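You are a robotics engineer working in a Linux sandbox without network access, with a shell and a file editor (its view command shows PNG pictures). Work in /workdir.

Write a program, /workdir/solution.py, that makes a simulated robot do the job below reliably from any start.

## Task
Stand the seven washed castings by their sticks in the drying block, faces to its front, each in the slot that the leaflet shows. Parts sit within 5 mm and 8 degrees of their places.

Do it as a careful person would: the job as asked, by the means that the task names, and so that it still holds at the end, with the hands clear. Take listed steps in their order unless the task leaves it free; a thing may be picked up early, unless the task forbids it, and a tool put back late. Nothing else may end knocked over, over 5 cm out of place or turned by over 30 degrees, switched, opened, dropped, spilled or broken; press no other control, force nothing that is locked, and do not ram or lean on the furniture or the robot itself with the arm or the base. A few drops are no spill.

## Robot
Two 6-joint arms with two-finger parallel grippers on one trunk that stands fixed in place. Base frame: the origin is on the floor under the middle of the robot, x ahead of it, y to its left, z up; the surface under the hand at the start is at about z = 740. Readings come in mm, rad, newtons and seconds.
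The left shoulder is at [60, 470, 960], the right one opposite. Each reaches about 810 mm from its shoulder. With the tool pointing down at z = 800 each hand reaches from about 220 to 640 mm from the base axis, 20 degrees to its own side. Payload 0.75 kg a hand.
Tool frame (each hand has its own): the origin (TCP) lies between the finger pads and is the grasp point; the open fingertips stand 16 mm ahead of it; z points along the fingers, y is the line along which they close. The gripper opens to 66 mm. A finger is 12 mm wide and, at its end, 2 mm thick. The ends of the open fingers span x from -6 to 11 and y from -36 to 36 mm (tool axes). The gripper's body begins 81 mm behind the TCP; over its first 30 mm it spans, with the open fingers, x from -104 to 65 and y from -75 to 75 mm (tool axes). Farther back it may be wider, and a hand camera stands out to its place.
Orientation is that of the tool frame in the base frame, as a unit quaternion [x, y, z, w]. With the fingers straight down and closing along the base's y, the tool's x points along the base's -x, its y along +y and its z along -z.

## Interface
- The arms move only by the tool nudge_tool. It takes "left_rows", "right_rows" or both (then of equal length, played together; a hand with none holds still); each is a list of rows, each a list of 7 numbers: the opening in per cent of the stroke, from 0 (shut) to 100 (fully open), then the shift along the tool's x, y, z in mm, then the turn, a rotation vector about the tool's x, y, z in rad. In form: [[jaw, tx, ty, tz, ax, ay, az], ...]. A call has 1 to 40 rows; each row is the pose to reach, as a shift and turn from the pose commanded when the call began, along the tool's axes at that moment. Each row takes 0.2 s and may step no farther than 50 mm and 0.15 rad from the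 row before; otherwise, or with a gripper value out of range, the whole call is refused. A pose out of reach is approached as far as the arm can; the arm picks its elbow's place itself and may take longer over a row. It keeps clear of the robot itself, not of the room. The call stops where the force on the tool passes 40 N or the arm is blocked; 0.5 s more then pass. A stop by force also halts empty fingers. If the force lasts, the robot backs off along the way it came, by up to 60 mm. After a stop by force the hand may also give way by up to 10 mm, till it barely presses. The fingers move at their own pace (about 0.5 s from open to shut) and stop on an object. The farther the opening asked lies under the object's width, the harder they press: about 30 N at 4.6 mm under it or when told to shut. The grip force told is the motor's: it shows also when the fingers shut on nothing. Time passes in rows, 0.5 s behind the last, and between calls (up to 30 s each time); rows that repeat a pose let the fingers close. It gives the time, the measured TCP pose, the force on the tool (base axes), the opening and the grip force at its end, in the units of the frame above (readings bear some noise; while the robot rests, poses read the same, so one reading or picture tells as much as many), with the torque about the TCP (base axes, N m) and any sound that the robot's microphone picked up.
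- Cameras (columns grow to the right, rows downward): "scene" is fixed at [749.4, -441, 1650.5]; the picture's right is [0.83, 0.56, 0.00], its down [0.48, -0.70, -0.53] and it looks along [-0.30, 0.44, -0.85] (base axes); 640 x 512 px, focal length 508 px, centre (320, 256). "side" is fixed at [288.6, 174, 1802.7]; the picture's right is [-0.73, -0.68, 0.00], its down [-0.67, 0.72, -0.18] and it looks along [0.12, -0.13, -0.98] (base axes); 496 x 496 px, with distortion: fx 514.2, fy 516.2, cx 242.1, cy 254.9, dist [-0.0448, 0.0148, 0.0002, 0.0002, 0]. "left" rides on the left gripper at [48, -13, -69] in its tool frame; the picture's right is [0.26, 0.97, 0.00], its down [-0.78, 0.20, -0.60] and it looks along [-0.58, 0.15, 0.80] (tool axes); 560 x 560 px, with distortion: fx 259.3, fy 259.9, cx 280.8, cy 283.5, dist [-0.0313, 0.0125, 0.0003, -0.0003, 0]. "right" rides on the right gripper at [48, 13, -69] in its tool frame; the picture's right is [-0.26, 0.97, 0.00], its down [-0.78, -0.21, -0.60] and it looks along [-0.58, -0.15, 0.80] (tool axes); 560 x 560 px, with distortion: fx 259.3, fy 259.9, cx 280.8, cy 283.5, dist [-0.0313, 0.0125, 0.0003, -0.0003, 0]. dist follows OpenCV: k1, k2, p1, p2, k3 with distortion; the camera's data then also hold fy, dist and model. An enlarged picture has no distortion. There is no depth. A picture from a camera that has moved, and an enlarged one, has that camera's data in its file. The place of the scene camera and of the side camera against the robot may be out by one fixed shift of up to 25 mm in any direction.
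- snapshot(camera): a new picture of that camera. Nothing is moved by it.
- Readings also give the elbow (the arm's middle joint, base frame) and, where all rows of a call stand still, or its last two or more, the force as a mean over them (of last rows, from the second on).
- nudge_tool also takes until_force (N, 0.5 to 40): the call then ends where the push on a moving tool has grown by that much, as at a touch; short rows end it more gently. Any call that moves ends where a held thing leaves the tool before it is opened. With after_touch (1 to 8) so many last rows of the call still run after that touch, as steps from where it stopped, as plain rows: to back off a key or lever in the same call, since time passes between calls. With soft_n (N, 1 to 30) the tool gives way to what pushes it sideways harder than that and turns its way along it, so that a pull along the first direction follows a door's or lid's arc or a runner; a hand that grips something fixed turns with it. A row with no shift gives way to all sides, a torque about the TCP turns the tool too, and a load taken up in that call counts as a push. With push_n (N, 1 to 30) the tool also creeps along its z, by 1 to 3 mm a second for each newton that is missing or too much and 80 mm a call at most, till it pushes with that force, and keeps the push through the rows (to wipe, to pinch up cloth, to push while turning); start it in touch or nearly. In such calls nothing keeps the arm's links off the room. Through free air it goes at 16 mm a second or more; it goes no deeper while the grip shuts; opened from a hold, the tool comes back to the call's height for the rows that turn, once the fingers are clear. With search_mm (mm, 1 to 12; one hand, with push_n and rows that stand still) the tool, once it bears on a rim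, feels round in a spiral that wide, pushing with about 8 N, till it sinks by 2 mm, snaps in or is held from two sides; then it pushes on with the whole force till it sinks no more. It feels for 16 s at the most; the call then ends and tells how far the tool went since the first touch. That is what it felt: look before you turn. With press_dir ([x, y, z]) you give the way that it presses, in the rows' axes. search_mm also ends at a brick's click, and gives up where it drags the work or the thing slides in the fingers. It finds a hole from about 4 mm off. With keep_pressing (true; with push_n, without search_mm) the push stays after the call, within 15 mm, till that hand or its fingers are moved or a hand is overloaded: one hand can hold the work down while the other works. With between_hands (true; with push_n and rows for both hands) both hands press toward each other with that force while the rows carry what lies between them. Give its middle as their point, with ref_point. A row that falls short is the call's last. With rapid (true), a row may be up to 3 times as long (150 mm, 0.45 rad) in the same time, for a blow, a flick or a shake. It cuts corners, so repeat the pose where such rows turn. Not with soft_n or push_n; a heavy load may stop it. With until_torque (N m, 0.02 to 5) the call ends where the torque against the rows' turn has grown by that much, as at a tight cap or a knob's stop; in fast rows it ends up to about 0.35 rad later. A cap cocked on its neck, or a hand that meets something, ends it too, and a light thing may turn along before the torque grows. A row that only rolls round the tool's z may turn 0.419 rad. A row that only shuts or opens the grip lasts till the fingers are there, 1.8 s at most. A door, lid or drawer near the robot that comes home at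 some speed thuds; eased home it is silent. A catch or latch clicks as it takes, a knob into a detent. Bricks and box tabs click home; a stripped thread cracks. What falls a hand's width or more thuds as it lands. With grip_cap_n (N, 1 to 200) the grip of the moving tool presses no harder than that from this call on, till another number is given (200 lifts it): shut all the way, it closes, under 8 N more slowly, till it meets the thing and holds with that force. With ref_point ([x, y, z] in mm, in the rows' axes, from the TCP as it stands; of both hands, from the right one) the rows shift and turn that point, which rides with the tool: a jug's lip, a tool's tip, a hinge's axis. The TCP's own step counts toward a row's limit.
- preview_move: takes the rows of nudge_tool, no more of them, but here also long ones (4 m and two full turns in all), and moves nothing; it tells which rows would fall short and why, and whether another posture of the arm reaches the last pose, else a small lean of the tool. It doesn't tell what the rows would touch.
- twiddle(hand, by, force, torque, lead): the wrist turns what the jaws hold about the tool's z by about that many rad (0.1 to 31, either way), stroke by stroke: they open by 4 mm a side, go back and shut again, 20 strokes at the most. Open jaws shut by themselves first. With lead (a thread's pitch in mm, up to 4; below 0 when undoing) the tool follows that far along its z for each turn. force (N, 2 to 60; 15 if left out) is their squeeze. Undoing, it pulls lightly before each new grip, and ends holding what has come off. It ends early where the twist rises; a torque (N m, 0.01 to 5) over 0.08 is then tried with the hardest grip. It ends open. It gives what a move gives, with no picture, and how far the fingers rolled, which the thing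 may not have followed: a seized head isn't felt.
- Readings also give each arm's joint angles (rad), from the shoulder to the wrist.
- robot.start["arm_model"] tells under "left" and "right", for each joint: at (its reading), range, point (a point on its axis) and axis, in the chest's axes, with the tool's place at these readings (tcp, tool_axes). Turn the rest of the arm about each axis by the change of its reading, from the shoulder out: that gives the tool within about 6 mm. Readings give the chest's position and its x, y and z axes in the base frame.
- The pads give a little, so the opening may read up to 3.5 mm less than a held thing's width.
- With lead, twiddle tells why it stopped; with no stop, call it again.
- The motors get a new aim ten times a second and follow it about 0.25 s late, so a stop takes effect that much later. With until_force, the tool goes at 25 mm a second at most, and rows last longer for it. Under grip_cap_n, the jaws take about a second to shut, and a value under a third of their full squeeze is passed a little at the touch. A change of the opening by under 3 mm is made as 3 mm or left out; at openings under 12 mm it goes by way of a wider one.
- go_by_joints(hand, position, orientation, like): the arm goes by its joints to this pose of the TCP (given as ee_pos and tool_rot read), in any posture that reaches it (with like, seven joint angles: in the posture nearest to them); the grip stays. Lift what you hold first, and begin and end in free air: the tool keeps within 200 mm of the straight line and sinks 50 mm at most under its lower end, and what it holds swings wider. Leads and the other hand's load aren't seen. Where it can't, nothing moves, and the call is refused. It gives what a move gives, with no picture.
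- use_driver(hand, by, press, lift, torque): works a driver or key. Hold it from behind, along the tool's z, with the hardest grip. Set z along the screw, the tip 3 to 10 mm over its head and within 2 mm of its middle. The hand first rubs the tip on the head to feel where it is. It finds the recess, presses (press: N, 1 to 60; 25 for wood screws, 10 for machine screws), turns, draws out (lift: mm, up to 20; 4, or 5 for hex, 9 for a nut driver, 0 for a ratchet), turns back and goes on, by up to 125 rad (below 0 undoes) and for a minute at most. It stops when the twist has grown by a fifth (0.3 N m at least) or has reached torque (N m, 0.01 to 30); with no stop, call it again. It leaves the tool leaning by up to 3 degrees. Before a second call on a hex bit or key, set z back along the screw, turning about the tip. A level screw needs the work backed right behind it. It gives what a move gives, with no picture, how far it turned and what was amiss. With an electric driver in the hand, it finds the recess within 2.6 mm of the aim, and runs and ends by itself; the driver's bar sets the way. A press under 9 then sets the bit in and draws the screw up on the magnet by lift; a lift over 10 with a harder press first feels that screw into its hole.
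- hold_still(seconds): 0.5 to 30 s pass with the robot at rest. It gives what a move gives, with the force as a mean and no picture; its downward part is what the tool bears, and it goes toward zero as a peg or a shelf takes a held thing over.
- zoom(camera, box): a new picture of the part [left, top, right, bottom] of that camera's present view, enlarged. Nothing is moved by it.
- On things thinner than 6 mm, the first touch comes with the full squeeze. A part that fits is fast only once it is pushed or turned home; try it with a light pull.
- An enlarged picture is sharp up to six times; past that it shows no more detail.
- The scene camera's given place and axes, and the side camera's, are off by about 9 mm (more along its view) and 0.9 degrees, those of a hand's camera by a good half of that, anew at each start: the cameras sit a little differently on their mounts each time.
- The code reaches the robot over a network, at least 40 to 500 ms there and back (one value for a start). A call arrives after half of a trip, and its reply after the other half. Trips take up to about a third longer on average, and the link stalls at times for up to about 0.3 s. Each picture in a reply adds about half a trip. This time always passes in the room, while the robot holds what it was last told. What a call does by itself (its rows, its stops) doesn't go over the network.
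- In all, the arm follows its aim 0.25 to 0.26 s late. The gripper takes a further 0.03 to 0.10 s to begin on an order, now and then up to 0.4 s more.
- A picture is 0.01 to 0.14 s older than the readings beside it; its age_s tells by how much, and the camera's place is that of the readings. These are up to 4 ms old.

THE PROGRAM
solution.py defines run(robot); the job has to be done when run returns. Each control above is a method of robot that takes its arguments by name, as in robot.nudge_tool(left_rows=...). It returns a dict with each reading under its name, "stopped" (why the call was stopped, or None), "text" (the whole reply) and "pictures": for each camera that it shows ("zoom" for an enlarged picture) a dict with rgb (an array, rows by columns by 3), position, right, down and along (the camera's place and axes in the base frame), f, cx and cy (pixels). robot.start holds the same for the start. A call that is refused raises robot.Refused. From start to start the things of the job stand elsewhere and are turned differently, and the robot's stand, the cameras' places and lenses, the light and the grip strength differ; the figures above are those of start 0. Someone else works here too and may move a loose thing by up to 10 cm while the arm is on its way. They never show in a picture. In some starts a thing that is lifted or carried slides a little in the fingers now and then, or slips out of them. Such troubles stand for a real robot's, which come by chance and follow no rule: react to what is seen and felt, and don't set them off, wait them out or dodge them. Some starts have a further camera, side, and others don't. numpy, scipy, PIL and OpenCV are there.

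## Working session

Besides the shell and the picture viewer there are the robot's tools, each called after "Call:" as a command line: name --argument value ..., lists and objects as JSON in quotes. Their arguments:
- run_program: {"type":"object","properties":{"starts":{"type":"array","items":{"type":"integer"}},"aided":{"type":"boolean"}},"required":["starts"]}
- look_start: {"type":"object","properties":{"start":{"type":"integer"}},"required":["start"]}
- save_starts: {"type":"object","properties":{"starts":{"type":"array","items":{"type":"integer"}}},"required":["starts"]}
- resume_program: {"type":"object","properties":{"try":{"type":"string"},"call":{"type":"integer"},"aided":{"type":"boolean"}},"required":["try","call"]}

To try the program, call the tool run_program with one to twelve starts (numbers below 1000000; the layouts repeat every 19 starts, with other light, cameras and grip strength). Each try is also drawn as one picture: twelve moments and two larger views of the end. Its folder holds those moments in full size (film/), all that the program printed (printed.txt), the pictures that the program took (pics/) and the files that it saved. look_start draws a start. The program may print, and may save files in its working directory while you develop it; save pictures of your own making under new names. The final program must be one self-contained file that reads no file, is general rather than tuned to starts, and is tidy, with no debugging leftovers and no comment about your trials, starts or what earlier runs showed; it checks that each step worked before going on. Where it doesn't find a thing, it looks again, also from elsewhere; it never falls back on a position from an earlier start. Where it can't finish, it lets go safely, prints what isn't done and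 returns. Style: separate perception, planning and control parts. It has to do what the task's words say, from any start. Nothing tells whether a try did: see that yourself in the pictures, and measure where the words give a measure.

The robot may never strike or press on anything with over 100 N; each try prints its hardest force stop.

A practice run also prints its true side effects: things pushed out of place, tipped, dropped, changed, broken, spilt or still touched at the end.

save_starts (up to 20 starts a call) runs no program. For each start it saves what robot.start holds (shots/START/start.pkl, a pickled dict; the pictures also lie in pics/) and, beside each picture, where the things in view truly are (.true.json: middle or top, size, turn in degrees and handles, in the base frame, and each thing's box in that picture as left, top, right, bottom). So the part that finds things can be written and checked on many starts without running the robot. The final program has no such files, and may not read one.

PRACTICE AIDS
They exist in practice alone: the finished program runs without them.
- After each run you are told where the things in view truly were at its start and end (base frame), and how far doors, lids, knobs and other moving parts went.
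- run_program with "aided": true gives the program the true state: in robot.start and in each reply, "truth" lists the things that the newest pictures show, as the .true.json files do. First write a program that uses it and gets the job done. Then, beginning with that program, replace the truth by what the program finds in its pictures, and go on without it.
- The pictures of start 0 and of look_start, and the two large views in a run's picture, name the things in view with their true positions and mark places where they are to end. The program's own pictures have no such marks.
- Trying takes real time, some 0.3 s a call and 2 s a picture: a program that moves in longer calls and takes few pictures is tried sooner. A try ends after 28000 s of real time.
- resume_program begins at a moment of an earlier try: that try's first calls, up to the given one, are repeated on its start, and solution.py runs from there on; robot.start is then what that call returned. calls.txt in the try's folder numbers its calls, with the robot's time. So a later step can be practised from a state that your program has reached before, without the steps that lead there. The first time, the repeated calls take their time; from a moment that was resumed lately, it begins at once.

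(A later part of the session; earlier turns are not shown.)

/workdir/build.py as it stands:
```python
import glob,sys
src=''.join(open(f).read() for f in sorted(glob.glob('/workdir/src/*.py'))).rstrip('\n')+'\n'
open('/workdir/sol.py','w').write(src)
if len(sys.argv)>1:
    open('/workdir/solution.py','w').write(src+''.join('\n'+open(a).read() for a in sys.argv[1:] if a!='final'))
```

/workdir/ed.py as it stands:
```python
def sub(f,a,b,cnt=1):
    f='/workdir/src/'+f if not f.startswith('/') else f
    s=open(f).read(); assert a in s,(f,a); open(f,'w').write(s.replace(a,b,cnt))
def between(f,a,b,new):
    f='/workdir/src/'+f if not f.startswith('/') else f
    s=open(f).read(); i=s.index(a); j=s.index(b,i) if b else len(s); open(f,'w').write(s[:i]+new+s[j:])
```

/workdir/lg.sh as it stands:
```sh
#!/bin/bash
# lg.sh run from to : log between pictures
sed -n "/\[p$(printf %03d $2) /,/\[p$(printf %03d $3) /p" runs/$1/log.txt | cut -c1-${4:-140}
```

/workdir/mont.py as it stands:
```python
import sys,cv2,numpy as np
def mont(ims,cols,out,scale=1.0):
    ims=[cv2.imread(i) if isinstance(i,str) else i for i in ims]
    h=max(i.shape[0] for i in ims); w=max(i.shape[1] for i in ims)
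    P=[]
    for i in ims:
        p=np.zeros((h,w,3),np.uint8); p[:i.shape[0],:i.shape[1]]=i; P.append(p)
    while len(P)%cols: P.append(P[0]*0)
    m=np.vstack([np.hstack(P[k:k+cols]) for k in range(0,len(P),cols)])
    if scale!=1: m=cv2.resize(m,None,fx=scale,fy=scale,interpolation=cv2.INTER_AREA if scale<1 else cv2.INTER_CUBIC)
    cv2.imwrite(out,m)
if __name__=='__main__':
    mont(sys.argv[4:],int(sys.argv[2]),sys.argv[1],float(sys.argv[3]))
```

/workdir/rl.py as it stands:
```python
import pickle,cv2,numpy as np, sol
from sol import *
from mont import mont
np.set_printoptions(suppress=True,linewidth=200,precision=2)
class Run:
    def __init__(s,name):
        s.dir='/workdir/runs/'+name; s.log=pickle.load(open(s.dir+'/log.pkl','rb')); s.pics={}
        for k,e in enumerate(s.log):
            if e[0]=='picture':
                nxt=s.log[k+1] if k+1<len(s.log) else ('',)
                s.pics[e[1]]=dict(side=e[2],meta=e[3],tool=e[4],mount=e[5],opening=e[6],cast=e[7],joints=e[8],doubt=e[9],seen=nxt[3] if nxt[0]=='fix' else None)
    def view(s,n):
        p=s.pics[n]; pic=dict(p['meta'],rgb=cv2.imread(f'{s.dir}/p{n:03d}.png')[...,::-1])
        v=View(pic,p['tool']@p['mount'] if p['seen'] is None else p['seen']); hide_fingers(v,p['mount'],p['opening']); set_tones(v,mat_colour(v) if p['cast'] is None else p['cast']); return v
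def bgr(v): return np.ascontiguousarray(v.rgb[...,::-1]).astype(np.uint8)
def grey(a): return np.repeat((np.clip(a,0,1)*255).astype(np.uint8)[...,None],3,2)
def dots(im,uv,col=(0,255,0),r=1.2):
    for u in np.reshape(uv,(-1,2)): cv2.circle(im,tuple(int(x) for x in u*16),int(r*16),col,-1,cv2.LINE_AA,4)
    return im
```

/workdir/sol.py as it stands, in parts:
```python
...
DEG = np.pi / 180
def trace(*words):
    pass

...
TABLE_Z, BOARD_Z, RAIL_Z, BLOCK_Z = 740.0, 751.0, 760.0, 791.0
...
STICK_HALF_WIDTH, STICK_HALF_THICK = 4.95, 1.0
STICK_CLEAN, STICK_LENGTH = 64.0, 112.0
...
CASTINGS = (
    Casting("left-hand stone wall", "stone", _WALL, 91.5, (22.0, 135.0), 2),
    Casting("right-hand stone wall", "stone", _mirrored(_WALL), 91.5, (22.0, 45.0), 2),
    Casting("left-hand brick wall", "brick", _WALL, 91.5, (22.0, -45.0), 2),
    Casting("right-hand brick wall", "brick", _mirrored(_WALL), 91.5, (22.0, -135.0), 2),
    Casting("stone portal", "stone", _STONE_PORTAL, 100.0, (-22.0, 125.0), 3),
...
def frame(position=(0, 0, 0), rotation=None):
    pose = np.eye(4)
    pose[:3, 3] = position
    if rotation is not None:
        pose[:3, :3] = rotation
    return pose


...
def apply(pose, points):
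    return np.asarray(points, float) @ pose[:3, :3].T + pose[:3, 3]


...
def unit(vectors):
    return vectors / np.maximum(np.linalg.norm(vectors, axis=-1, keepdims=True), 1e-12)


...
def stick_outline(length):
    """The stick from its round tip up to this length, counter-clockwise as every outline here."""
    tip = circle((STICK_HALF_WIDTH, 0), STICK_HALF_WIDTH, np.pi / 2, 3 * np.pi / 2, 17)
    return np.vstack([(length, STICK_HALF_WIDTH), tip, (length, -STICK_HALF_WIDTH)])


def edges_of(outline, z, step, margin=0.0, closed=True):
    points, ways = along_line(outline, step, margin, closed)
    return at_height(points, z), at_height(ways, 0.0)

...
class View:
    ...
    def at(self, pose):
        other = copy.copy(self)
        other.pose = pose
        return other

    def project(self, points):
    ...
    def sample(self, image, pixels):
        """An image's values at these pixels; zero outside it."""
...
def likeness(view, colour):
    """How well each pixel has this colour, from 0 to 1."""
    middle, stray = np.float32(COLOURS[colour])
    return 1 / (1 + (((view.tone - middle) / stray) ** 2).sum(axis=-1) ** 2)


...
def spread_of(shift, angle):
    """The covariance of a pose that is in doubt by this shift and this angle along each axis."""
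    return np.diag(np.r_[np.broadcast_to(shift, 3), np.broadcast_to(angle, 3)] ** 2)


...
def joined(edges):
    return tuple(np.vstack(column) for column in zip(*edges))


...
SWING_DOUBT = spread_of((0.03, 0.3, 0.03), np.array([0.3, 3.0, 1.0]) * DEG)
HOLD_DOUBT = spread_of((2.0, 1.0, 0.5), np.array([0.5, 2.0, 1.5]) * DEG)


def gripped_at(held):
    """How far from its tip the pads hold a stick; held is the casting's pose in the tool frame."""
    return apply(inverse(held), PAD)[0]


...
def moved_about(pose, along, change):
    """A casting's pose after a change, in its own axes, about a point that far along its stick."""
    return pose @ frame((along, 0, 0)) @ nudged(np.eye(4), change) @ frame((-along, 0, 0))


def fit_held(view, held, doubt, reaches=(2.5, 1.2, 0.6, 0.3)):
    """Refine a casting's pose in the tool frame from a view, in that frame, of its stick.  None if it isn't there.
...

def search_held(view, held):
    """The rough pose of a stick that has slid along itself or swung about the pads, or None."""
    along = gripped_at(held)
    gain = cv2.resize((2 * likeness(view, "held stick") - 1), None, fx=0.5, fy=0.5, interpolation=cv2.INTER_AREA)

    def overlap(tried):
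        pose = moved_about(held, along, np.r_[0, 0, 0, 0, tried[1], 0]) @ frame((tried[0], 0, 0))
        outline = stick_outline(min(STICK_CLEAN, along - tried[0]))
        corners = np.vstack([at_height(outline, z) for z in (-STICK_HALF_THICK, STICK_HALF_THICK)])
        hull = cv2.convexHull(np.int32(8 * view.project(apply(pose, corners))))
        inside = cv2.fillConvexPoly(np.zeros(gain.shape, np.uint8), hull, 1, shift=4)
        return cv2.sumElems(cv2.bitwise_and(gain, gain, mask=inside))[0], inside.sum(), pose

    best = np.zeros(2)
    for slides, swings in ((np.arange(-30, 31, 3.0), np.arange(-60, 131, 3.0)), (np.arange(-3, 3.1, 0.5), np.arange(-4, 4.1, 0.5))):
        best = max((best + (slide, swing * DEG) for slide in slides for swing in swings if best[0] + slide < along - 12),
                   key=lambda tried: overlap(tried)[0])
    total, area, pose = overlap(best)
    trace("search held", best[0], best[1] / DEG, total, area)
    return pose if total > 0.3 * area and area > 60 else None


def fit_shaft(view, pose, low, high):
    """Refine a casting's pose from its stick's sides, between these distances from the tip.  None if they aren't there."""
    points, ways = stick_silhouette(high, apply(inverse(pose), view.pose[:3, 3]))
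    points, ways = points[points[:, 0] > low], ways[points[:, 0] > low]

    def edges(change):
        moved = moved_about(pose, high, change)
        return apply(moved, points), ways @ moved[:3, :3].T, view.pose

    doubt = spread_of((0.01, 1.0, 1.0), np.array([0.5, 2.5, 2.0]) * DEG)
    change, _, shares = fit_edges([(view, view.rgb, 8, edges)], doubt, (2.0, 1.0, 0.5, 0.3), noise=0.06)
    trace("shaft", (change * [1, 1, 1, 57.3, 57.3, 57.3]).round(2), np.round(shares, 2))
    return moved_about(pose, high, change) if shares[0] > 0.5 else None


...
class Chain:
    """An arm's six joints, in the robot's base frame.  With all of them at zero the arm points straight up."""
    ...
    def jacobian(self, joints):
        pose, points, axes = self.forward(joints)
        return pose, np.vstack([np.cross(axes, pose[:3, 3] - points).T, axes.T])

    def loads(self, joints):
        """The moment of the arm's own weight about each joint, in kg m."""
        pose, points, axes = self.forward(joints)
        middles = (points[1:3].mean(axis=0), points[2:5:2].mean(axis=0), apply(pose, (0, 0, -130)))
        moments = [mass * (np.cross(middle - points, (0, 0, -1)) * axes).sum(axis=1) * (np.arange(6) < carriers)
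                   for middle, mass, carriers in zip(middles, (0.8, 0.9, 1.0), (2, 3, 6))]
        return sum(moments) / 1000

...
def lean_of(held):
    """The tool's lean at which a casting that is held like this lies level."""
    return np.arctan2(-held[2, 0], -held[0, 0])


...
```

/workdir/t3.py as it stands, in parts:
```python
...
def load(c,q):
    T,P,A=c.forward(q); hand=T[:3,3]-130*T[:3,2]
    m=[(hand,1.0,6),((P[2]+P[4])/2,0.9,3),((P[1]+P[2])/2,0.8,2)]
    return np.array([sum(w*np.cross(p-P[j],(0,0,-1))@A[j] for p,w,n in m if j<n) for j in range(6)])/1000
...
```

View /workdir/start0/pics/000_scene.png

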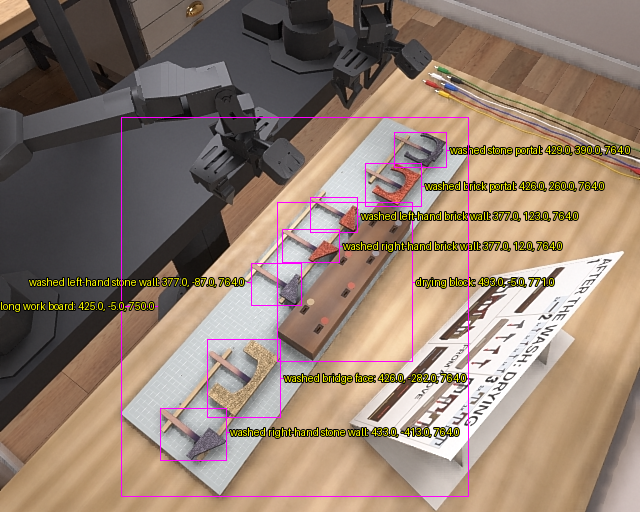

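```bash
cd /workdir && cat > t9.py <<'E'
import sys
from rl import *
import sol
out=[]
def tr(*w):
    if w[0]=='held': out.append(w)
sol.trace=tr
FREE=spread_of((4.0,0.3,0.03),np.array([0.3,6,1.0])*DEG)
for name in sys.argv[1:]:
    r=Run(name); held=None
    for e in r.log:
        if e[0]=='keep' and e[1]=='held': held=e[2]; print(name,'pick along %.1f lean %.1f z %.1f'%(gripped_at(held),lean_of(held)/DEG,apply(held,(gripped_at(held),0,0))[2]))
        if e[0]=='picture' and held is not None and 7<e[6]<11.5 and e[3]['f']>300:
            v=r.view(e[1]).at(e[5]); tip=apply(e[4]@held,(0,0,0))
            if tip[2]<BLOCK_Z-5: continue
            px=v.project(held[:3,3])
            if not (0<px).all() or (px>v.rgb.shape[0]).any(): continue
            out.clear(); a=fit_held(v,held,SWING_DOUBT); b=fit_held(v,held,FREE)
            print('  p%03d f%4.0f tipz %5.1f'%(e[1],e[3]['f'],tip[2]-BLOCK_Z),' swing only %5.2f'%out[0][1][4],out[0][2],'| free slide %5.2f swing %5.2f yaw %5.2f w %5.2f'%tuple(out[1][1][[0,4,5,6]]),out[1][2])
E
python build.py dev.py; python t9.py 014_start4 014_start1 014_start11; python - <<'E'
import json,glob
f=sorted(glob.glob('/workdir/shots/0/**/*.true.json',recursive=True))[0]
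print(json.dumps(json.load(open(f)))[:700])
E
```

```text
014_start4 pick along 52.6 lean 24.8 z 9.7
  p022 f 665 tipz  81.0  swing only -0.23 [0.83 1.  ] | free slide -7.87 swing -13.68 yaw -2.57 w  0.20 [0.72 0.92]
  p024 f 582 tipz   9.7  swing only -0.34 [1. 1.] | free slide  0.36 swing  0.44 yaw -0.59 w -0.00 [0.97 1.  ]
014_start4 pick along 51.1 lean 21.3 z 9.6
  p030 f 732 tipz  78.3  swing only -0.06 [0.88 1.  ] | free slide -1.18 swing -3.65 yaw  0.58 w  0.09 [0.88 1.  ]
  p032 f 583 tipz   9.7  swing only -0.22 [0.85 1.  ] | free slide -0.04 swing -0.36 yaw  0.11 w -0.01 [0.88 1.  ]
014_start4 pick along 49.8 lean 10.2 z 8.6
  p038 f 699 tipz  80.1  swing only -1.20 [0.97 0.92] | free slide  0.12 swing -0.35 yaw -0.38 w  0.08 [0.97 0.92]
  p039 f 475 tipz  80.4  swing only -1.46 [0.9  0.92] | free slide -0.19 swing -2.68 yaw -0.05 w  0.16 [0.87 0.95]
014_start4 pick along 52.0 lean 24.9 z 10.1
  p043 f 680 tipz  78.8  swing only -0.41 [0.71 1.  ] | free slide -4.98 swing -9.53 yaw -1.60 w  0.13 [0.84 0.88]
  p045 f 631 tipz   7.6  swing only -0.52 [1. 1.] | free slide  0.39 swing  0.35 yaw  0.13 w -0.01 [0.97 1.  ]
014_start4 pick along 52.2 lean 24.9 z 10.5
  p051 f 744 tipz  79.6  swing only -0.38 [0.94 0.9 ] | free slide  0.07 swing -0.19 yaw -0.28 w  0.02 [0.97 0.9 ]
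  p053 f 624 tipz   8.8  swing only -0.32 [0.97 1.  ] | free slide  0.02 swing -0.25 yaw -0.28 w -0.01 [0.97 1.  ]
014_start4 pick along 52.5 lean 24.8 z 9.9
  p059 f 667 tipz  79.9  swing only -0.43 [0.97 0.98] | free slide  0.45 swing  0.55 yaw -0.48 w  0.07 [1.   0.98]
  p061 f 600 tipz   9.9  swing only -0.45 [1. 1.] | free slide  0.28 swing  0.15 yaw -0.81 w  0.06 [1. 1.]
014_start4 pick along 52.6 lean 24.7 z 9.6
  p067 f 728 tipz  79.9  swing only -0.37 [0.94 0.92] | free slide  0.01 swing -0.34 yaw -0.35 w  0.04 [0.94 0.92]
  p069 f 602 tipz   7.9  swing only -0.27 [0.91 1.  ] | free slide  0.24 swing  0.41 yaw -0.43 w  0.02 [0.88 1.  ]
014_start4 pick along 53.4 lean 24.6 z 9.6
  p075 f 655 tipz  81.0  swing only -0.35 [1.   0.98] | free slide  0.47 swing  0.64 yaw -0.47 w  0.07 [1.   0.98]
  p077 f 588 tipz   8.0  swing only -0.33 [0.97 1.  ] | free slide  0.44 swing  0.62 yaw -0.73 w  0.03 [0.91 1.  ]
014_start1 pick along 51.2 lean 21.1 z 10.8
  p022 f 692 tipz  84.6  swing only  0.10 [1. 1.] | free slide -0.95 swing -2.66 yaw  0.16 w  0.12 [1. 1.]
  p024 f 692 tipz  91.5  swing only  1.57 [1.   0.45] | free slide -0.26 swing  0.75 yaw  0.01 w  0.00 [0.97 0.42]
  p025 f 475 tipz  78.3  swing only -0.08 [1. 1.] | free slide -1.12 swing -3.28 yaw  0.24 w  0.16 [1. 1.]
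014_start1 pick along 51.2 lean 25.1 z 9.7
  p029 f 706 tipz  81.3  swing only  0.41 [1. 1.] | free slide -1.59 swing -3.46 yaw  0.41 w  0.14 [1. 1.]
  p031 f 602 tipz   6.6  swing only  0.22 [0.94 1.  ] | free slide -0.39 swing -0.79 yaw  0.31 w  0.04 [0.97 1.  ]
014_start1 pick along 50.5 lean 24.7 z 10.1
  p037 f 716 tipz  79.9  swing only -0.84 [0.94 0.83] | free slide  0.44 swing  0.35 yaw -0.53 w  0.07 [0.97 0.83]
  p039 f 582 tipz   9.9  swing only -0.39 [1. 1.] | free slide -0.18 swing -0.87 yaw -0.36 w  0.07 [0.97 1.  ]
014_start1 pick along 32.9 lean -10.1 z 9.5
  p045 f1010 tipz  77.9  swing only  2.22 [1.  0.9] | free slide -1.68 swing  8.39 yaw -0.38 w -0.11 [0.93 0.95]
  p046 f 475 tipz  78.9  swing only  2.22 [1.   0.72] | free slide -2.25 swing 10.25 yaw -0.88 w -0.14 [0.93 0.92]
014_start1 pick along 49.0 lean 25.2 z 10.8
  p050 f 743 tipz  80.2  swing only  0.26 [0.97 1.  ] | free slide -0.38 swing -0.84 yaw -0.03 w  0.07 [1. 1.]
  p052 f 631 tipz   7.3  swing only  0.10 [0.97 1.  ] | free slide -0.36 swing -0.94 yaw -0.08 w  0.04 [1. 1.]
014_start1 pick along 49.0 lean -10.1 z 8.1
  p058 f 630 tipz  80.2  swing only  0.93 [1. 1.] | free slide  0.15 swing -0.01 yaw -0.42 w  0.06 [1. 1.]
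  p059 f 475 tipz  81.9  swing only  1.03 [1. 1.] | free slide  0.11 swing  0.35 yaw -0.46 w  0.04 [1. 1.]
  p062 f 755 tipz   0.2  swing only  2.14 [0.52 0.25] | free slide  5.76 swing  1.83 yaw  3.24 w  0.19 [0.57 0.15]
014_start1 pick along 51.1 lean 25.0 z 10.2
  p063 f 747 tipz  81.7  swing only -0.33 [1. 1.] | free slide -0.90 swing -2.71 yaw -0.75 w  0.10 [1. 1.]
  p065 f 643 tipz  11.6  swing only -0.39 [0.97 1.  ] | free slide -0.08 swing -0.61 yaw -0.40 w  0.03 [0.97 1.  ]
014_start1 pick along 51.3 lean 25.1 z 9.9
  p071 f 747 tipz  79.3  swing only -0.67 [1. 1.] | free slide  0.30 swing  0.15 yaw -0.11 w  0.06 [1. 1.]
  p073 f 751 tipz  79.2  swing only 10.24 [0.88 0.2 ] | free slide -3.35 swing  3.88 yaw  0.14 w -0.04 [1.   0.18]
  p075 f 475 tipz  36.0  swing only  5.98 [0.97 0.15] | free slide -4.62 swing  4.07 yaw  0.26 w -0.05 [0.94 0.2 ]
014_start1 pick along 51.3 lean 25.0 z 8.9
  p079 f 735 tipz  78.1  swing only -0.73 [1. 1.] | free slide  0.22 swing -0.12 yaw -0.45 w  0.04 [1. 1.]
  p081 f 664 tipz  10.7  swing only -0.70 [1. 1.] | free slide  0.32 swing  0.19 yaw -0.35 w  0.00 [1. 1.]
014_start1 pick along 51.8 lean 24.7 z 10.4
  p087 f 706 tipz  82.1  swing only -0.58 [0.94 0.98] | free slide -0.23 swing -1.15 yaw -0.53 w  0.07 [0.97 0.98]
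  p089 f 592 tipz   8.2  swing only -0.43 [0.85 1.  ] | free slide -0.05 swing -0.56 yaw -0.65 w  0.09 [0.85 1.  ]
014_start1 pick along 50.7 lean 25.3 z 9.3
  p095 f 751 tipz  81.8  swing only -0.58 [1. 1.] | free slide  0.36 swing  0.45 yaw -0.22 w  0.05 [1. 1.]
  p097 f 703 tipz   8.6  swing only -0.52 [0.84 1.  ] | free slide  0.14 swing -0.13 yaw -0.15 w  0.05 [0.91 1.  ]
014_start11 pick along 50.9 lean 25.2 z 9.0
  p022 f 701 tipz  79.2  swing only -0.26 [0.91 0.95] | free slide -0.75 swing -2.05 yaw -0.74 w  0.04 [0.91 0.92]
  p024 f 606 tipz  10.9  swing only -0.44 [1. 1.] | free slide -0.08 swing -0.64 yaw -0.63 w -0.06 [1. 1.]
014_start11 pick along 50.9 lean 20.8 z 9.5
  p030 f 781 tipz  79.8  swing only  0.42 [1. 1.] | free slide -0.58 swing -1.83 yaw  0.36 w  0.03 [1. 1.]
  p032 f 622 tipz  10.6  swing only  0.16 [0.91 1.  ] | free slide -0.31 swing -1.05 yaw  0.27 w -0.02 [0.88 1.  ]
014_start11 pick along 49.5 lean 10.1 z 7.6
014_start11 pick along 50.0 lean 10.0 z 8.5
  p053 f 752 tipz 102.0  swing only  2.55 [0.87 1.  ] | free slide -0.18 swing  0.52 yaw -0.85 w -0.48 [0.94 1.  ]
  p054 f 475 tipz  76.8  swing only -2.47 [0.9  0.81] | free slide -0.16 swing -3.79 yaw  0.39 w -0.05 [0.93 0.81]
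014_start11 pick along 50.6 lean 25.2 z 10.5
  p058 f 712 tipz  81.9  swing only -0.52 [0.91 0.98] | free slide -0.40 swing -1.51 yaw -0.86 w  0.08 [0.89 1.  ]
  p060 f 667 tipz   7.7  swing only -0.59 [0.97 1.  ] | free slide  0.22 swing -0.05 yaw -0.57 w -0.06 [0.94 1.  ]
014_start11 pick along 54.0 lean 24.4 z 9.6
  p066 f 760 tipz  80.0  swing only -0.41 [0.97 0.83] | free slide -0.21 swing -1.01 yaw  0.01 w  0.09 [0.94 0.83]
  p068 f 636 tipz   8.4  swing only -0.48 [0.94 1.  ] | free slide  0.08 swing -0.25 yaw  0.07 w  0.05 [0.94 1.  ]
014_start11 pick along 50.8 lean 25.2 z 9.8
  p074 f 705 tipz  79.8  swing only -0.44 [0.97 0.98] | free slide  0.35 swing  0.45 yaw -0.35 w  0.04 [1.   0.98]
  p076 f 626 tipz   9.4  swing only -0.55 [0.94 1.  ] | free slide -0.02 swing -0.59 yaw -0.55 w  0.04 [0.97 1.  ]
014_start11 pick along 50.2 lean 25.0 z 9.9
  p082 f 818 tipz  79.3  swing only -0.45 [0.93 0.88] | free slide -0.11 swing -0.81 yaw -0.26 w  0.03 [0.93 0.88]
  p084 f 695 tipz   7.5  swing only  8.50 [1.   0.95] | free slide -2.30 swing -0.85 yaw -0.56 w  0.00 [0.91 1.  ]
  p086 f 653 tipz   8.7  swing only -0.64 [0.9  0.98] | free slide -1.80 swing -5.98 yaw -0.05 w -0.02 [0.94 1.  ]
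  p088 f 705 tipz   7.2  swing only  7.66 [1. 1.] | free slide -1.34 swing  1.73 yaw -0.56 w  0.01 [0.91 1.  ]
  p090 f 702 tipz   5.9  swing only 10.97 [0.93 1.  ] | free slide  0.13 swing 12.10 yaw -0.47 w -0.12 [1. 1.]
  p092 f 641 tipz   9.4  swing only  9.62 [0.93 0.83] | free slide  0.03 swing  9.80 yaw  0.75 w -0.01 [0.9  0.79]
  p094 f 818 tipz  68.2  swing only  3.10 [0.2  0.12] | free slide -1.15 swing  0.35 yaw -1.25 w  0.07 [0.19 0.1 ]
  p096 f 475 tipz  35.1  swing only -0.60 [0.07 0.45] | free slide -0.10 swing -0.99 yaw -0.27 w -0.10 [0.06 0.48]
014_start11 pick along 52.7 lean 24.8 z 9.3
014_start11 pick along 52.9 lean 24.6 z 10.4
  p115 f 777 tipz  79.7  swing only -0.45 [1. 1.] | free slide -0.87 swing -2.90 yaw  0.40 w  0.10 [0.97 0.92]
  p117 f 653 tipz   8.8  swing only  0.64 [0.94 1.  ] | free slide -0.26 swing -0.15 yaw  0.12 w  0.04 [0.91 1.  ]
014_start11 pick along 52.7 lean 24.6 z 9.5
  p123 f 678 tipz  79.8  swing only -0.42 [0.97 0.95] | free slide  0.32 swing  0.31 yaw -0.38 w  0.07 [1.   0.92]
  p125 f 615 tipz   9.0  swing only -0.44 [1. 1.] | free slide  0.42 swing  0.55 yaw -0.58 w  0.02 [1. 1.]
{"time_s": 0.0, "things": [{"name": "drying block", "centre": [493.0, -5.0, 771.0], "size": [360.0, 80.0, 40.0], "yaw": -90.0, "tilt": 0, "foot_top_z": [751.0, 791.0], "box": [-3, 164, 239, 288]}, {"name": "washed stone portal", "centre": [429.0, 390.0, 764.0], "size": [93.0, 121.0, 9.0], "yaw": -90.0, "tilt": 0, "foot_top_z": [760.0, 769.0], "box": [346, 209, 424, 284]}, {"name": "washed brick portal", "centre": [426.0, 260.0, 764.0], "size": [103.0, 115.0, 8.0], "yaw": -90.0, "tilt": 0, "foot_top_z": [760.0, 768.0], "box": [257, 181, 344, 273]}, {"name": "washed bridge face", "centre": [426.0, -282.0, 764.0], "size": [126.0, 115.0, 8.0], "yaw":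 -90.0, "tilt": 0, "foot_top_z": [760.0, 768.0
```

```bash
cd /workdir && cat > t10.py <<'E'
import sys
from rl import *
D={'left':[],'right':[]}
for name in sys.argv[1:]:
    st=pickle.load(open('shots/%d/start.pkl'%(int(name.split('start')[1])%19),'rb'))
    ch={h:Chain(st['arm_model'][h],st['chest position']) for h in D}
    for e in Run(name).log:
        if e[0]=='play' and not e[2]['stopped']:
            h,r=e[1],e[2]; J=ch[h].jacobian(e[4])[1]
            W=np.r_[np.array(r[h+'_contact_force'])/1000,r[h+'_ft_torque']]
            D[h].append(np.r_[J.T@W,e[4]-e[3],ch[h].loads(e[4])])
for h in D:
    a=np.array(D[h]); print(h,len(a))
    for j in range(6):
        X=np.c_[a[:,6+j],a[:,12+j],np.ones(len(a))]; c=np.linalg.lstsq(X,a[:,j],rcond=None)[0]
        print(j,c.round(2),'res',(a[:,j]-X@c).std().round(3),'of',a[:,j].std().round(3))
E
python t10.py 014_start4 014_start1 014_start11; ./lg.sh 014_start4 24 25 150
```

```text
left 321
0 [33.12  0.    0.01] res 0.58 of 0.587
1 [25.83 -0.7   0.11] res 0.731 of 0.852
2 [117.69  -2.07   0.33] res 0.776 of 1.08
3 [20.26 -1.57 -0.01] res 0.183 of 0.201
4 [79.11 -3.22  0.24] res 0.801 of 0.895
5 [   1.66 -355.62   -0.  ] res 0.031 of 0.034
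right 477
0 [59.5   0.   -0.01] res 0.51 of 0.532
1 [38.26 -0.03 -0.77] res 1.136 of 1.336
2 [111.86  -0.37  -0.41] res 0.979 of 1.281
3 [27.33 -2.42 -0.01] res 0.211 of 0.245
4 [73.15 -2.57  0.27] res 0.96 of 1.04
5 [   1.8  -196.01   -0.01] res 0.035 of 0.036
  [p024 left f=582 tcp [ 82.8 -45.5 858.9]]
held [ 0.    0.05 -0.   -0.2  -0.12 -0.23  0.02] [1. 1.]
block marks [ 1.43 -0.07 -0.14] 1.6379794
block shares [1. 1. 1.]
learn left [ 0.32  0.14  0.24 -0.1   0.03 -0.14] 0 [0.46 1.44 0.61 0.41 0.23 0.69]
  t=91.7 left tcp [ 84.3 -38.6 853.6] o 8.7 F [1.6, -4.6, -2.6] e [ 1 45  6  4 -9 -1]  
      miss [ 0  1  8 -1 -7 -7] turn [-5 -1  2 15 15 -4]
  t=93.7 left tcp [ 82.9 -45.  852.8] o 8.7 F [-2.3, 5.3, 1.1] e [-2 13  5 10  7 -6]  
      miss [ 0  3 -4  1  5 -1] turn [  6  12 -17 -10  -6  17]
slot miss [0.51 0.7 ] 3.6 [-0.07  0.02 -0.28]
  t=94.8 left tcp [ 82.7 -45.  847.6] o 8.7 F [-1.2, 6.4, 3.1] e [-2  9  5  6  3 -3]  
bow -1.7
  t=97.7 left tcp [ 83.2 -45.6 841.6] o 8.7 F [-1.0, 4.5, 2.4] e [-1 15 -1  1 -2 -5]  
sink 6.0 -7.6 [-1.32  0.09] [-0.69  0.19  0.22]
  t=100.6 left tcp [ 83.1 -45.8 835.4] o 8.7 F [-1.6, 3.0, 2.1] e [ 0 15 -1  3  0 -2]  
sink 6.0 -13.8 [-1.45  0.14] [-0.92  0.36  0.32]
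  t=103.6 left tcp [ 83.1 -46.3 830.5] o 8.7 F [-1.7, 1.0, 1.4] e [  0  11   0   8  -1 -11]  
sink 6.0 -18.6 [-1.38  0.16] [-1.36  0.35  0.58]
  t=106.5 left tcp [ 83.3 -46.6 825.4] o 8.7 F [-3.0, 5.8, 3.7] e [  0  14  -5  10   2 -14]  
sink 6.0 -23.8 [-1.58  0.06] [-1.83  0.34  0.69]
  t=107.6 left tcp [ 83.3 -46.6 825.8] o 8.7 F [-1.1, 3.6, 0.2] e [-1 31  4  6 -3 -1]  
  [p025 left f=862 tcp [ 82.7 -46.8 826.1]]
```

```bash
cd /workdir
python - <<'E'
from ed import *
between('38_held.py','def search_held','def fit_shaft','''def still_held(view, held):
    """A casting's pose in the tool frame if its stick lies as it was gripped, but for a slight swing; else None."""
    found = fit_held(view, held, SWING_DOUBT)
    return found if found is not None and abs(lean_of(found) - lean_of(held)) < SLIGHT_SWING else None


def search_held(view, held):
    """The rough pose of a stick that has slid along itself or swung about the pads; None if it doesn't show."""
    along = gripped_at(held)
    slopes = np.stack([ndimage.gaussian_filter(view.tone * np.float32([0.4, 1, 1]), (1.0, 1.0, 0), order=(*order, 0))
                       for order in ((0, 1), (1, 0))], axis=-1).reshape(*view.clear.shape, 6)
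    stick = likeness(view, "held stick")

    def support(pose):
        length = gripped_at(pose) - 5
        points, ways = edges_of(stick_outline(length), 0.0, 1.5, closed=False)
        pixels = view.project(apply(pose, points))
        steps = view.project(apply(pose, points + ways)) - pixels
        found = np.concatenate([view.sample(slopes[..., k:k + 2], pixels)[:, None] for k in (0, 2, 4)], axis=1)
        across = np.linalg.norm((found * (unit(steps)[:, ::-1] * (-1, 1))[:, None]).sum(axis=-1), axis=-1)
        inside = view.sample(stick, view.project(apply(pose, points + 2.0 * np.cross((0, 0, 1), ways))))
        merit = np.minimum(across / 0.04, 1) * (0.3 + 0.7 * inside) - 0.4
        return (merit * np.linalg.norm(steps, axis=1) * np.where(points[:, 0] < STICK_HALF_WIDTH, 0.7, 1.0)).sum()

    poses = [moved_about(held, along, np.r_[0, 0, 0, 0, swing, 0]) @ frame((along - grip, 0, 0))
             for swing in np.arange(-60, 76, 3.0) * DEG for grip in np.arange(18, 76, 1.5)]
    best = max(poses, key=support)
    trace("search held", round(gripped_at(best) - along, 1), round((lean_of(best) - lean_of(held)) / DEG), round(support(best)))
    return best if support(best) > 20 else None


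''')
sub('38_held.py','HOLD_DOUBT = spread_of((2.0, 1.0, 0.5), np.array([0.5, 2.0, 1.5]) * DEG)\n','SLIGHT_SWING = 2 * DEG\n')
E
python build.py dev.py
cat > t11.py <<'E'
import sys,time
from rl import *
import sol
sol.trace=lambda *w: print('   ',*w) if w[0]=='search held' else None
ims=[]
for arg in sys.argv[1:]:
    name,n=arg.split(':'); n=int(n); r=Run(name); held=None
    for e in r.log:
        if e[0]=='keep' and e[1]=='held': held=e[2]
        if e[0]=='picture' and e[1]==n: break
    v=r.view(n).at(e[5]); print(arg,'f',round(e[3]['f']),end=''); f=search_held(v,held); im=bgr(v)
    if f is not None: dots(im,v.project(apply(f,edges_of(stick_outline(gripped_at(f)-5),0,3,closed=False)[0])),r=0.8)
    dots(im,v.project(held[:3,3]),(0,0,255),2)
    ims.append(im[:360,100:460])
cv2.imwrite('v/a.png',np.vstack([np.hstack((ims+[ims[0]*0]*3)[k:k+4]) for k in range(0,len(ims),4)]))
E
grep -n "f=259" runs/014_start1/log.txt | tail -12 | cut -c1-70;  grep -n "f=259" runs/014_start11/log.txt | sed -n 22,40p | cut -c1-70; ls runs; grep -l "moved in hand\|search held" runs/*/log.txt
```

```text
601:  [p076 left f=259 tcp [-11.2 268.7 814.3]]
606:  [p077 left f=259 tcp [  0.8 269.2 783.4]]
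627:  [p080 left f=259 tcp [  4.6  13.9 879.7]]
662:  [p083 left f=259 tcp [-10.4   9.2 849.1]]
671:  [p084 right f=259 tcp [ -15.3 -278.2  816.1]]
676:  [p085 right f=259 tcp [  -0.3 -278.1  782. ]]
702:  [p088 right f=259 tcp [  -0.2 -117.6  880.3]]
742:  [p091 right f=259 tcp [ -14.1 -118.3  848.6]]
751:  [p092 left f=259 tcp [-13.2 395.2 814.1]]
756:  [p093 left f=259 tcp [  0.2 394.7 783.1]]
782:  [p096 left f=259 tcp [  2.9 126.5 880.2]]
822:  [p099 left f=259 tcp [-11.4 125.  847.8]]
270:  [p049 right f=259 tcp [-51.  -79.7 939.7]]
286:  [p050 right f=259 tcp [-139.5 -114.7  827.4]]
291:  [p051 right f=259 tcp [-119.8 -106.3  790.4]]
335:  [p055 left f=259 tcp [-77.   48.7 814.4]]
340:  [p056 left f=259 tcp [-58.9  49.5 783.5]]
361:  [p059 left f=259 tcp [ 46.9 135.8 881.1]]
396:  [p062 left f=259 tcp [ 32.3 133.5 846.1]]
405:  [p063 right f=259 tcp [ -15.6 -406.1  814.2]]
410:  [p064 right f=259 tcp [  -1.1 -405.2  783.2]]
431:  [p067 right f=259 tcp [ 47.   44.2 880.6]]
464:  [p070 right f=259 tcp [ 31.6  44.4 847.7]]
473:  [p071 left f=259 tcp [-15.5 262.8 813.6]]
478:  [p072 left f=259 tcp [  1.8 264.5 783.2]]
499:  [p075 left f=259 tcp [  1.8  14.7 879.5]]
534:  [p078 left f=259 tcp [-13.1  12.8 845.8]]
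543:  [p079 right f=259 tcp [ -15.1 -277.5  814.8]]
548:  [p080 right f=259 tcp [  -0.  -278.1  782.8]]
569:  [p083 right f=259 tcp [   1.4 -118.2  878.9]]
596:  [p085 right f=259 tcp [  45.2 -104.   843.1]]
002_start11
003_start11
004_start11
005_start11
006_start0
006_start1
006_start2
006_start3
006_start4
006_start5
006_start6
006_start7
006_start8
006_start9
007_start10
007_start11
007_start12
007_start13
007_start14
007_start15
007_start16
007_start17
007_start18
008_start11
009_start0
009_start1
009_start11
009_start2
010_start0
011_start4
012_start1
012_start2
012_start4
013_start1
013_start4
014_start1
014_start11
014_start4
runs/014_start1/log.txt
runs/014_start11/log.txt
```

```bash
cd /workdir && time python t11.py 014_start1:74 014_start11:95 014_start1:72 014_start11:83 014_start1:73 014_start11:94 014_start11:53 014_start1:23
```

```text
014_start1:74 f 259    search held 7.1 -3 45
014_start11:95 f 259    search held -2.9 -45 22
014_start1:72 f 259    search held 8.7 0 96
014_start11:83 f 259    search held 3.9 3 82
014_start1:73 f 751    search held 8.7 0 57
014_start11:94 f 818    search held -2.9 -45 19
014_start11:53 f 752    search held -0.5 0 119
014_start1:23 f 259    search held -1.9 -6 98
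real	1m20.313s
user	1m20.308s
sys	0m0.097s
```

View /workdir/v/a.png

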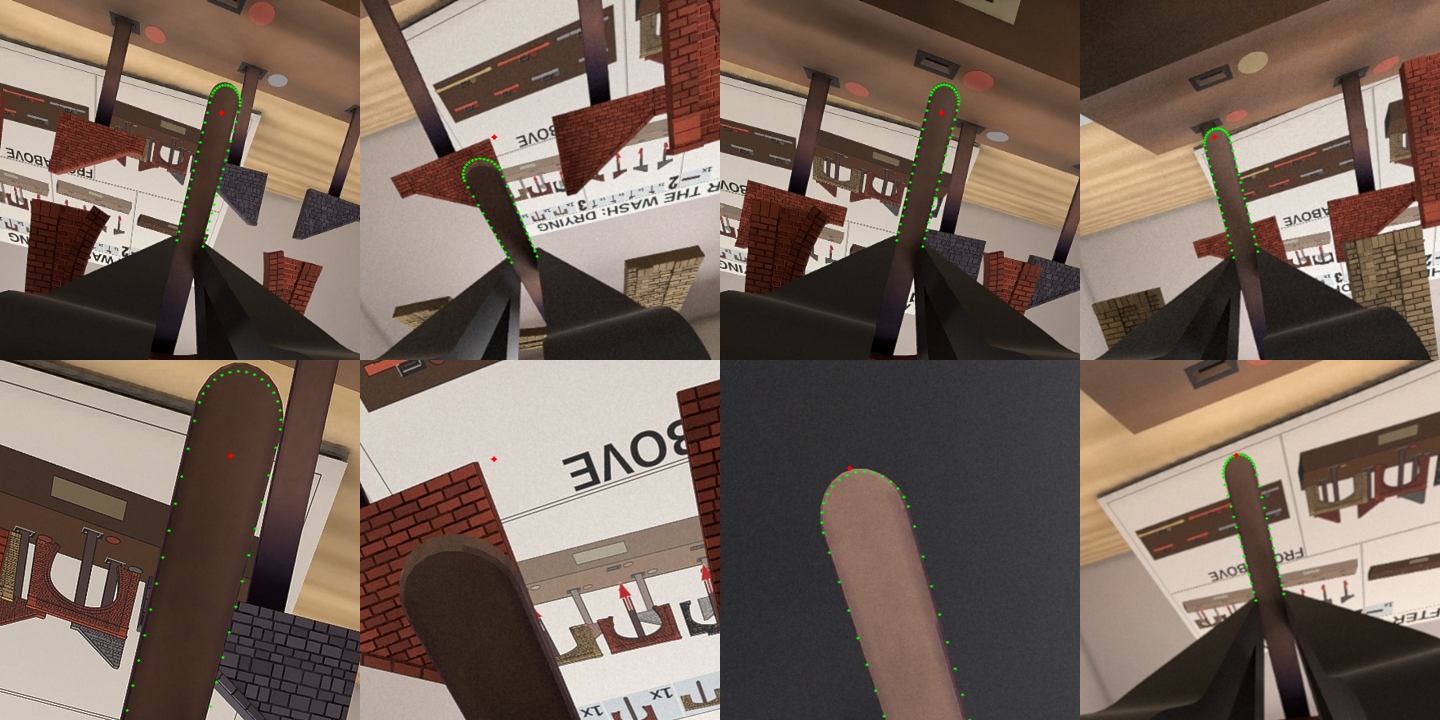

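```bash
cd /workdir && ls runs/014_start4 | grep -v "^p[0-9]" ; ls runs/014_start4/film; python - <<'E'
import cv2,glob
f=sorted(glob.glob('/workdir/runs/014_start4/film/*'))
for x in f[-3:]: print(x,cv2.imread(x).shape)
E
```

```text
calls.txt
film
film.png
log.pkl
log.txt
pics
printed.txt
solution.py
00_0s.png
01_22s.png
02_48s.png
03_86s.png
04_109s.png
05_144s.png
06_187s.png
07_234s.png
08_294s.png
09_388s.png
10_481s.png
11_576s.png
/workdir/runs/014_start4/film/09_388s.png (400, 640, 3)
/workdir/runs/014_start4/film/10_481s.png (400, 640, 3)
/workdir/runs/014_start4/film/11_576s.png (400, 640, 3)
```

View /workdir/runs/014_start4/film.png

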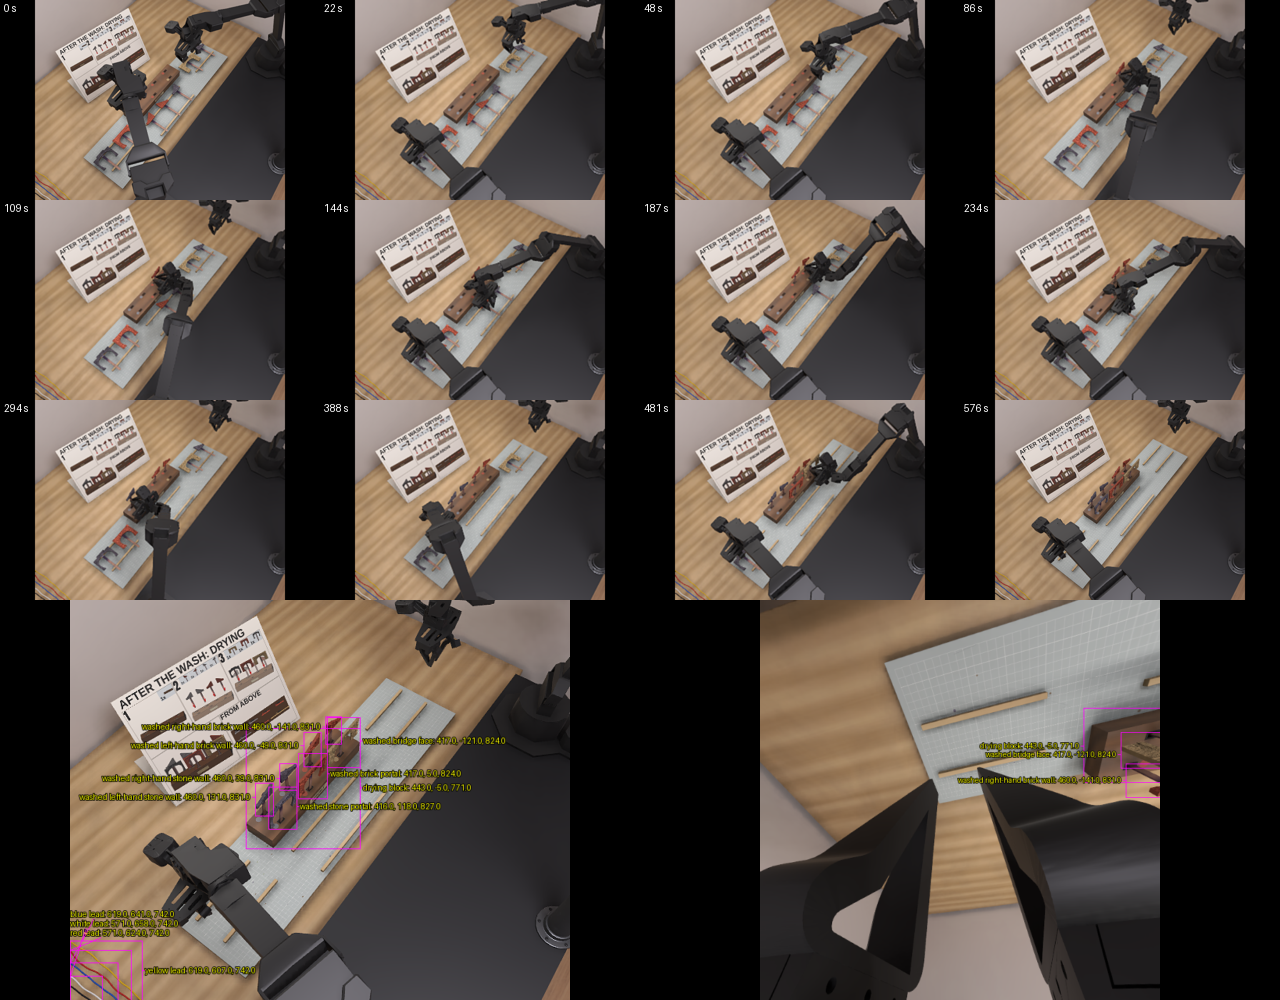

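```bash
cd /workdir && python - <<'E'
from ed import *
between('38_held.py','def search_held','def fit_shaft','''def swung(held, angle):
    return moved_about(held, gripped_at(held), np.r_[0, 0, 0, 0, angle, 0])


def search_held(view, casting, held):
    """The rough pose of a casting that may have slid along its stick or swung about the pads."""
    along, stick = gripped_at(held), likeness(view, "held stick")
    slopes = [ndimage.gaussian_filter(view.tone * np.float32([0.4, 1, 1]), (1, 1, 0), order=order)
              for order in ((0, 1, 0), (1, 0, 0))]
    points, ways = joined([edges_of(stick_outline(STICK_CLEAN), 0.0, 1.5, closed=False),
                           edges_of(casting.outline, STICK_HALF_THICK, 3.0)])
    on_stick = points[:, 2] == 0
    spacing = np.where(on_stick, np.where(points[:, 0] < STICK_HALF_WIDTH, 1.0, 1.5), 3.0)
    slides = np.arange(18, 76, 1.5) - along
    points = points - slides[:, None, None] * (1, 0, 0)

    def support(pose):
        pixels = view.project(apply(pose, points))
        steps = view.project(apply(pose, points + ways)) - pixels
        across = view.sample(slopes[0], pixels) * steps[..., 1:] - view.sample(slopes[1], pixels) * steps[..., :1]
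        lengths = np.linalg.norm(steps, axis=-1)
        inside = view.sample(stick, view.project(apply(pose, points + 2 * np.cross((0, 0, 1), ways))))
        edge = np.minimum(np.linalg.norm(across, axis=-1) / 0.04, lengths) * np.where(on_stick, 0.3 + 0.7 * inside, 0.65)
        return ((edge - 0.4 * lengths) * spacing * (view.sample(view.clear, pixels) > 0.99)).sum(axis=1)

    poses = [swung(held, lean_of(held) - lean) for lean in np.arange(-150, 76, 3.0) * DEG]
    scores = np.array([support(pose) for pose in poses])
    swing, slide = np.unravel_index(np.argmax(scores), scores.shape)
    trace("search held", round(slides[slide], 1), round(lean_of(poses[swing]) / DEG), round(scores.max()))
    if scores.max() < 25:
        return swung(held, lean_of(held) - END_ON)
    return poses[swing] @ frame((-slides[slide], 0, 0))


''')
sub('38_held.py','SLIGHT_SWING = 2 * DEG\n','''SLIGHT_SWING = 2 * DEG
# At this lean (see lean_of) a held stick points at the camera, and hardly shows.
END_ON = -60 * DEG
''')
E
python build.py dev.py
python - <<'E'
from ed import *
sub('/workdir/t11.py',"f=search_held(v,held)","f=search_held(v,CASTINGS[k],held)")
sub('/workdir/t11.py',"name,n=arg.split(':'); n=int(n);","name,n,k=arg.split(':'); n=int(n); k=int(k);")
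sub('/workdir/t11.py',"    dots(im,v.project(held","    dots(im,v.project(apply(f,edges_of(CASTINGS[k].outline,1,3)[0])),(255,255,0),0.8)\n    dots(im,v.project(held")
E
time python t11.py 014_start1:74:5 014_start11:95:6 014_start1:72:5 014_start11:83:6 014_start1:23:3 014_start4:23:2 014_start4:76:4
```

```text
014_start1:74:5 f 259    search held 7.2 21 134
014_start11:95:6 f 259    search held -8.2 -18 35
014_start1:72:5 f 259    search held 10.2 27 162
014_start11:83:6 f 259    search held 2.3 27 151
014_start1:23:3 f 259    search held 2.8 27 152
014_start4:23:2 f 259    search held -1.6 21 142
014_start4:76:4 f 259    search held -0.9 21 120
real	0m1.776s
user	0m1.895s
sys	0m0.072s
```

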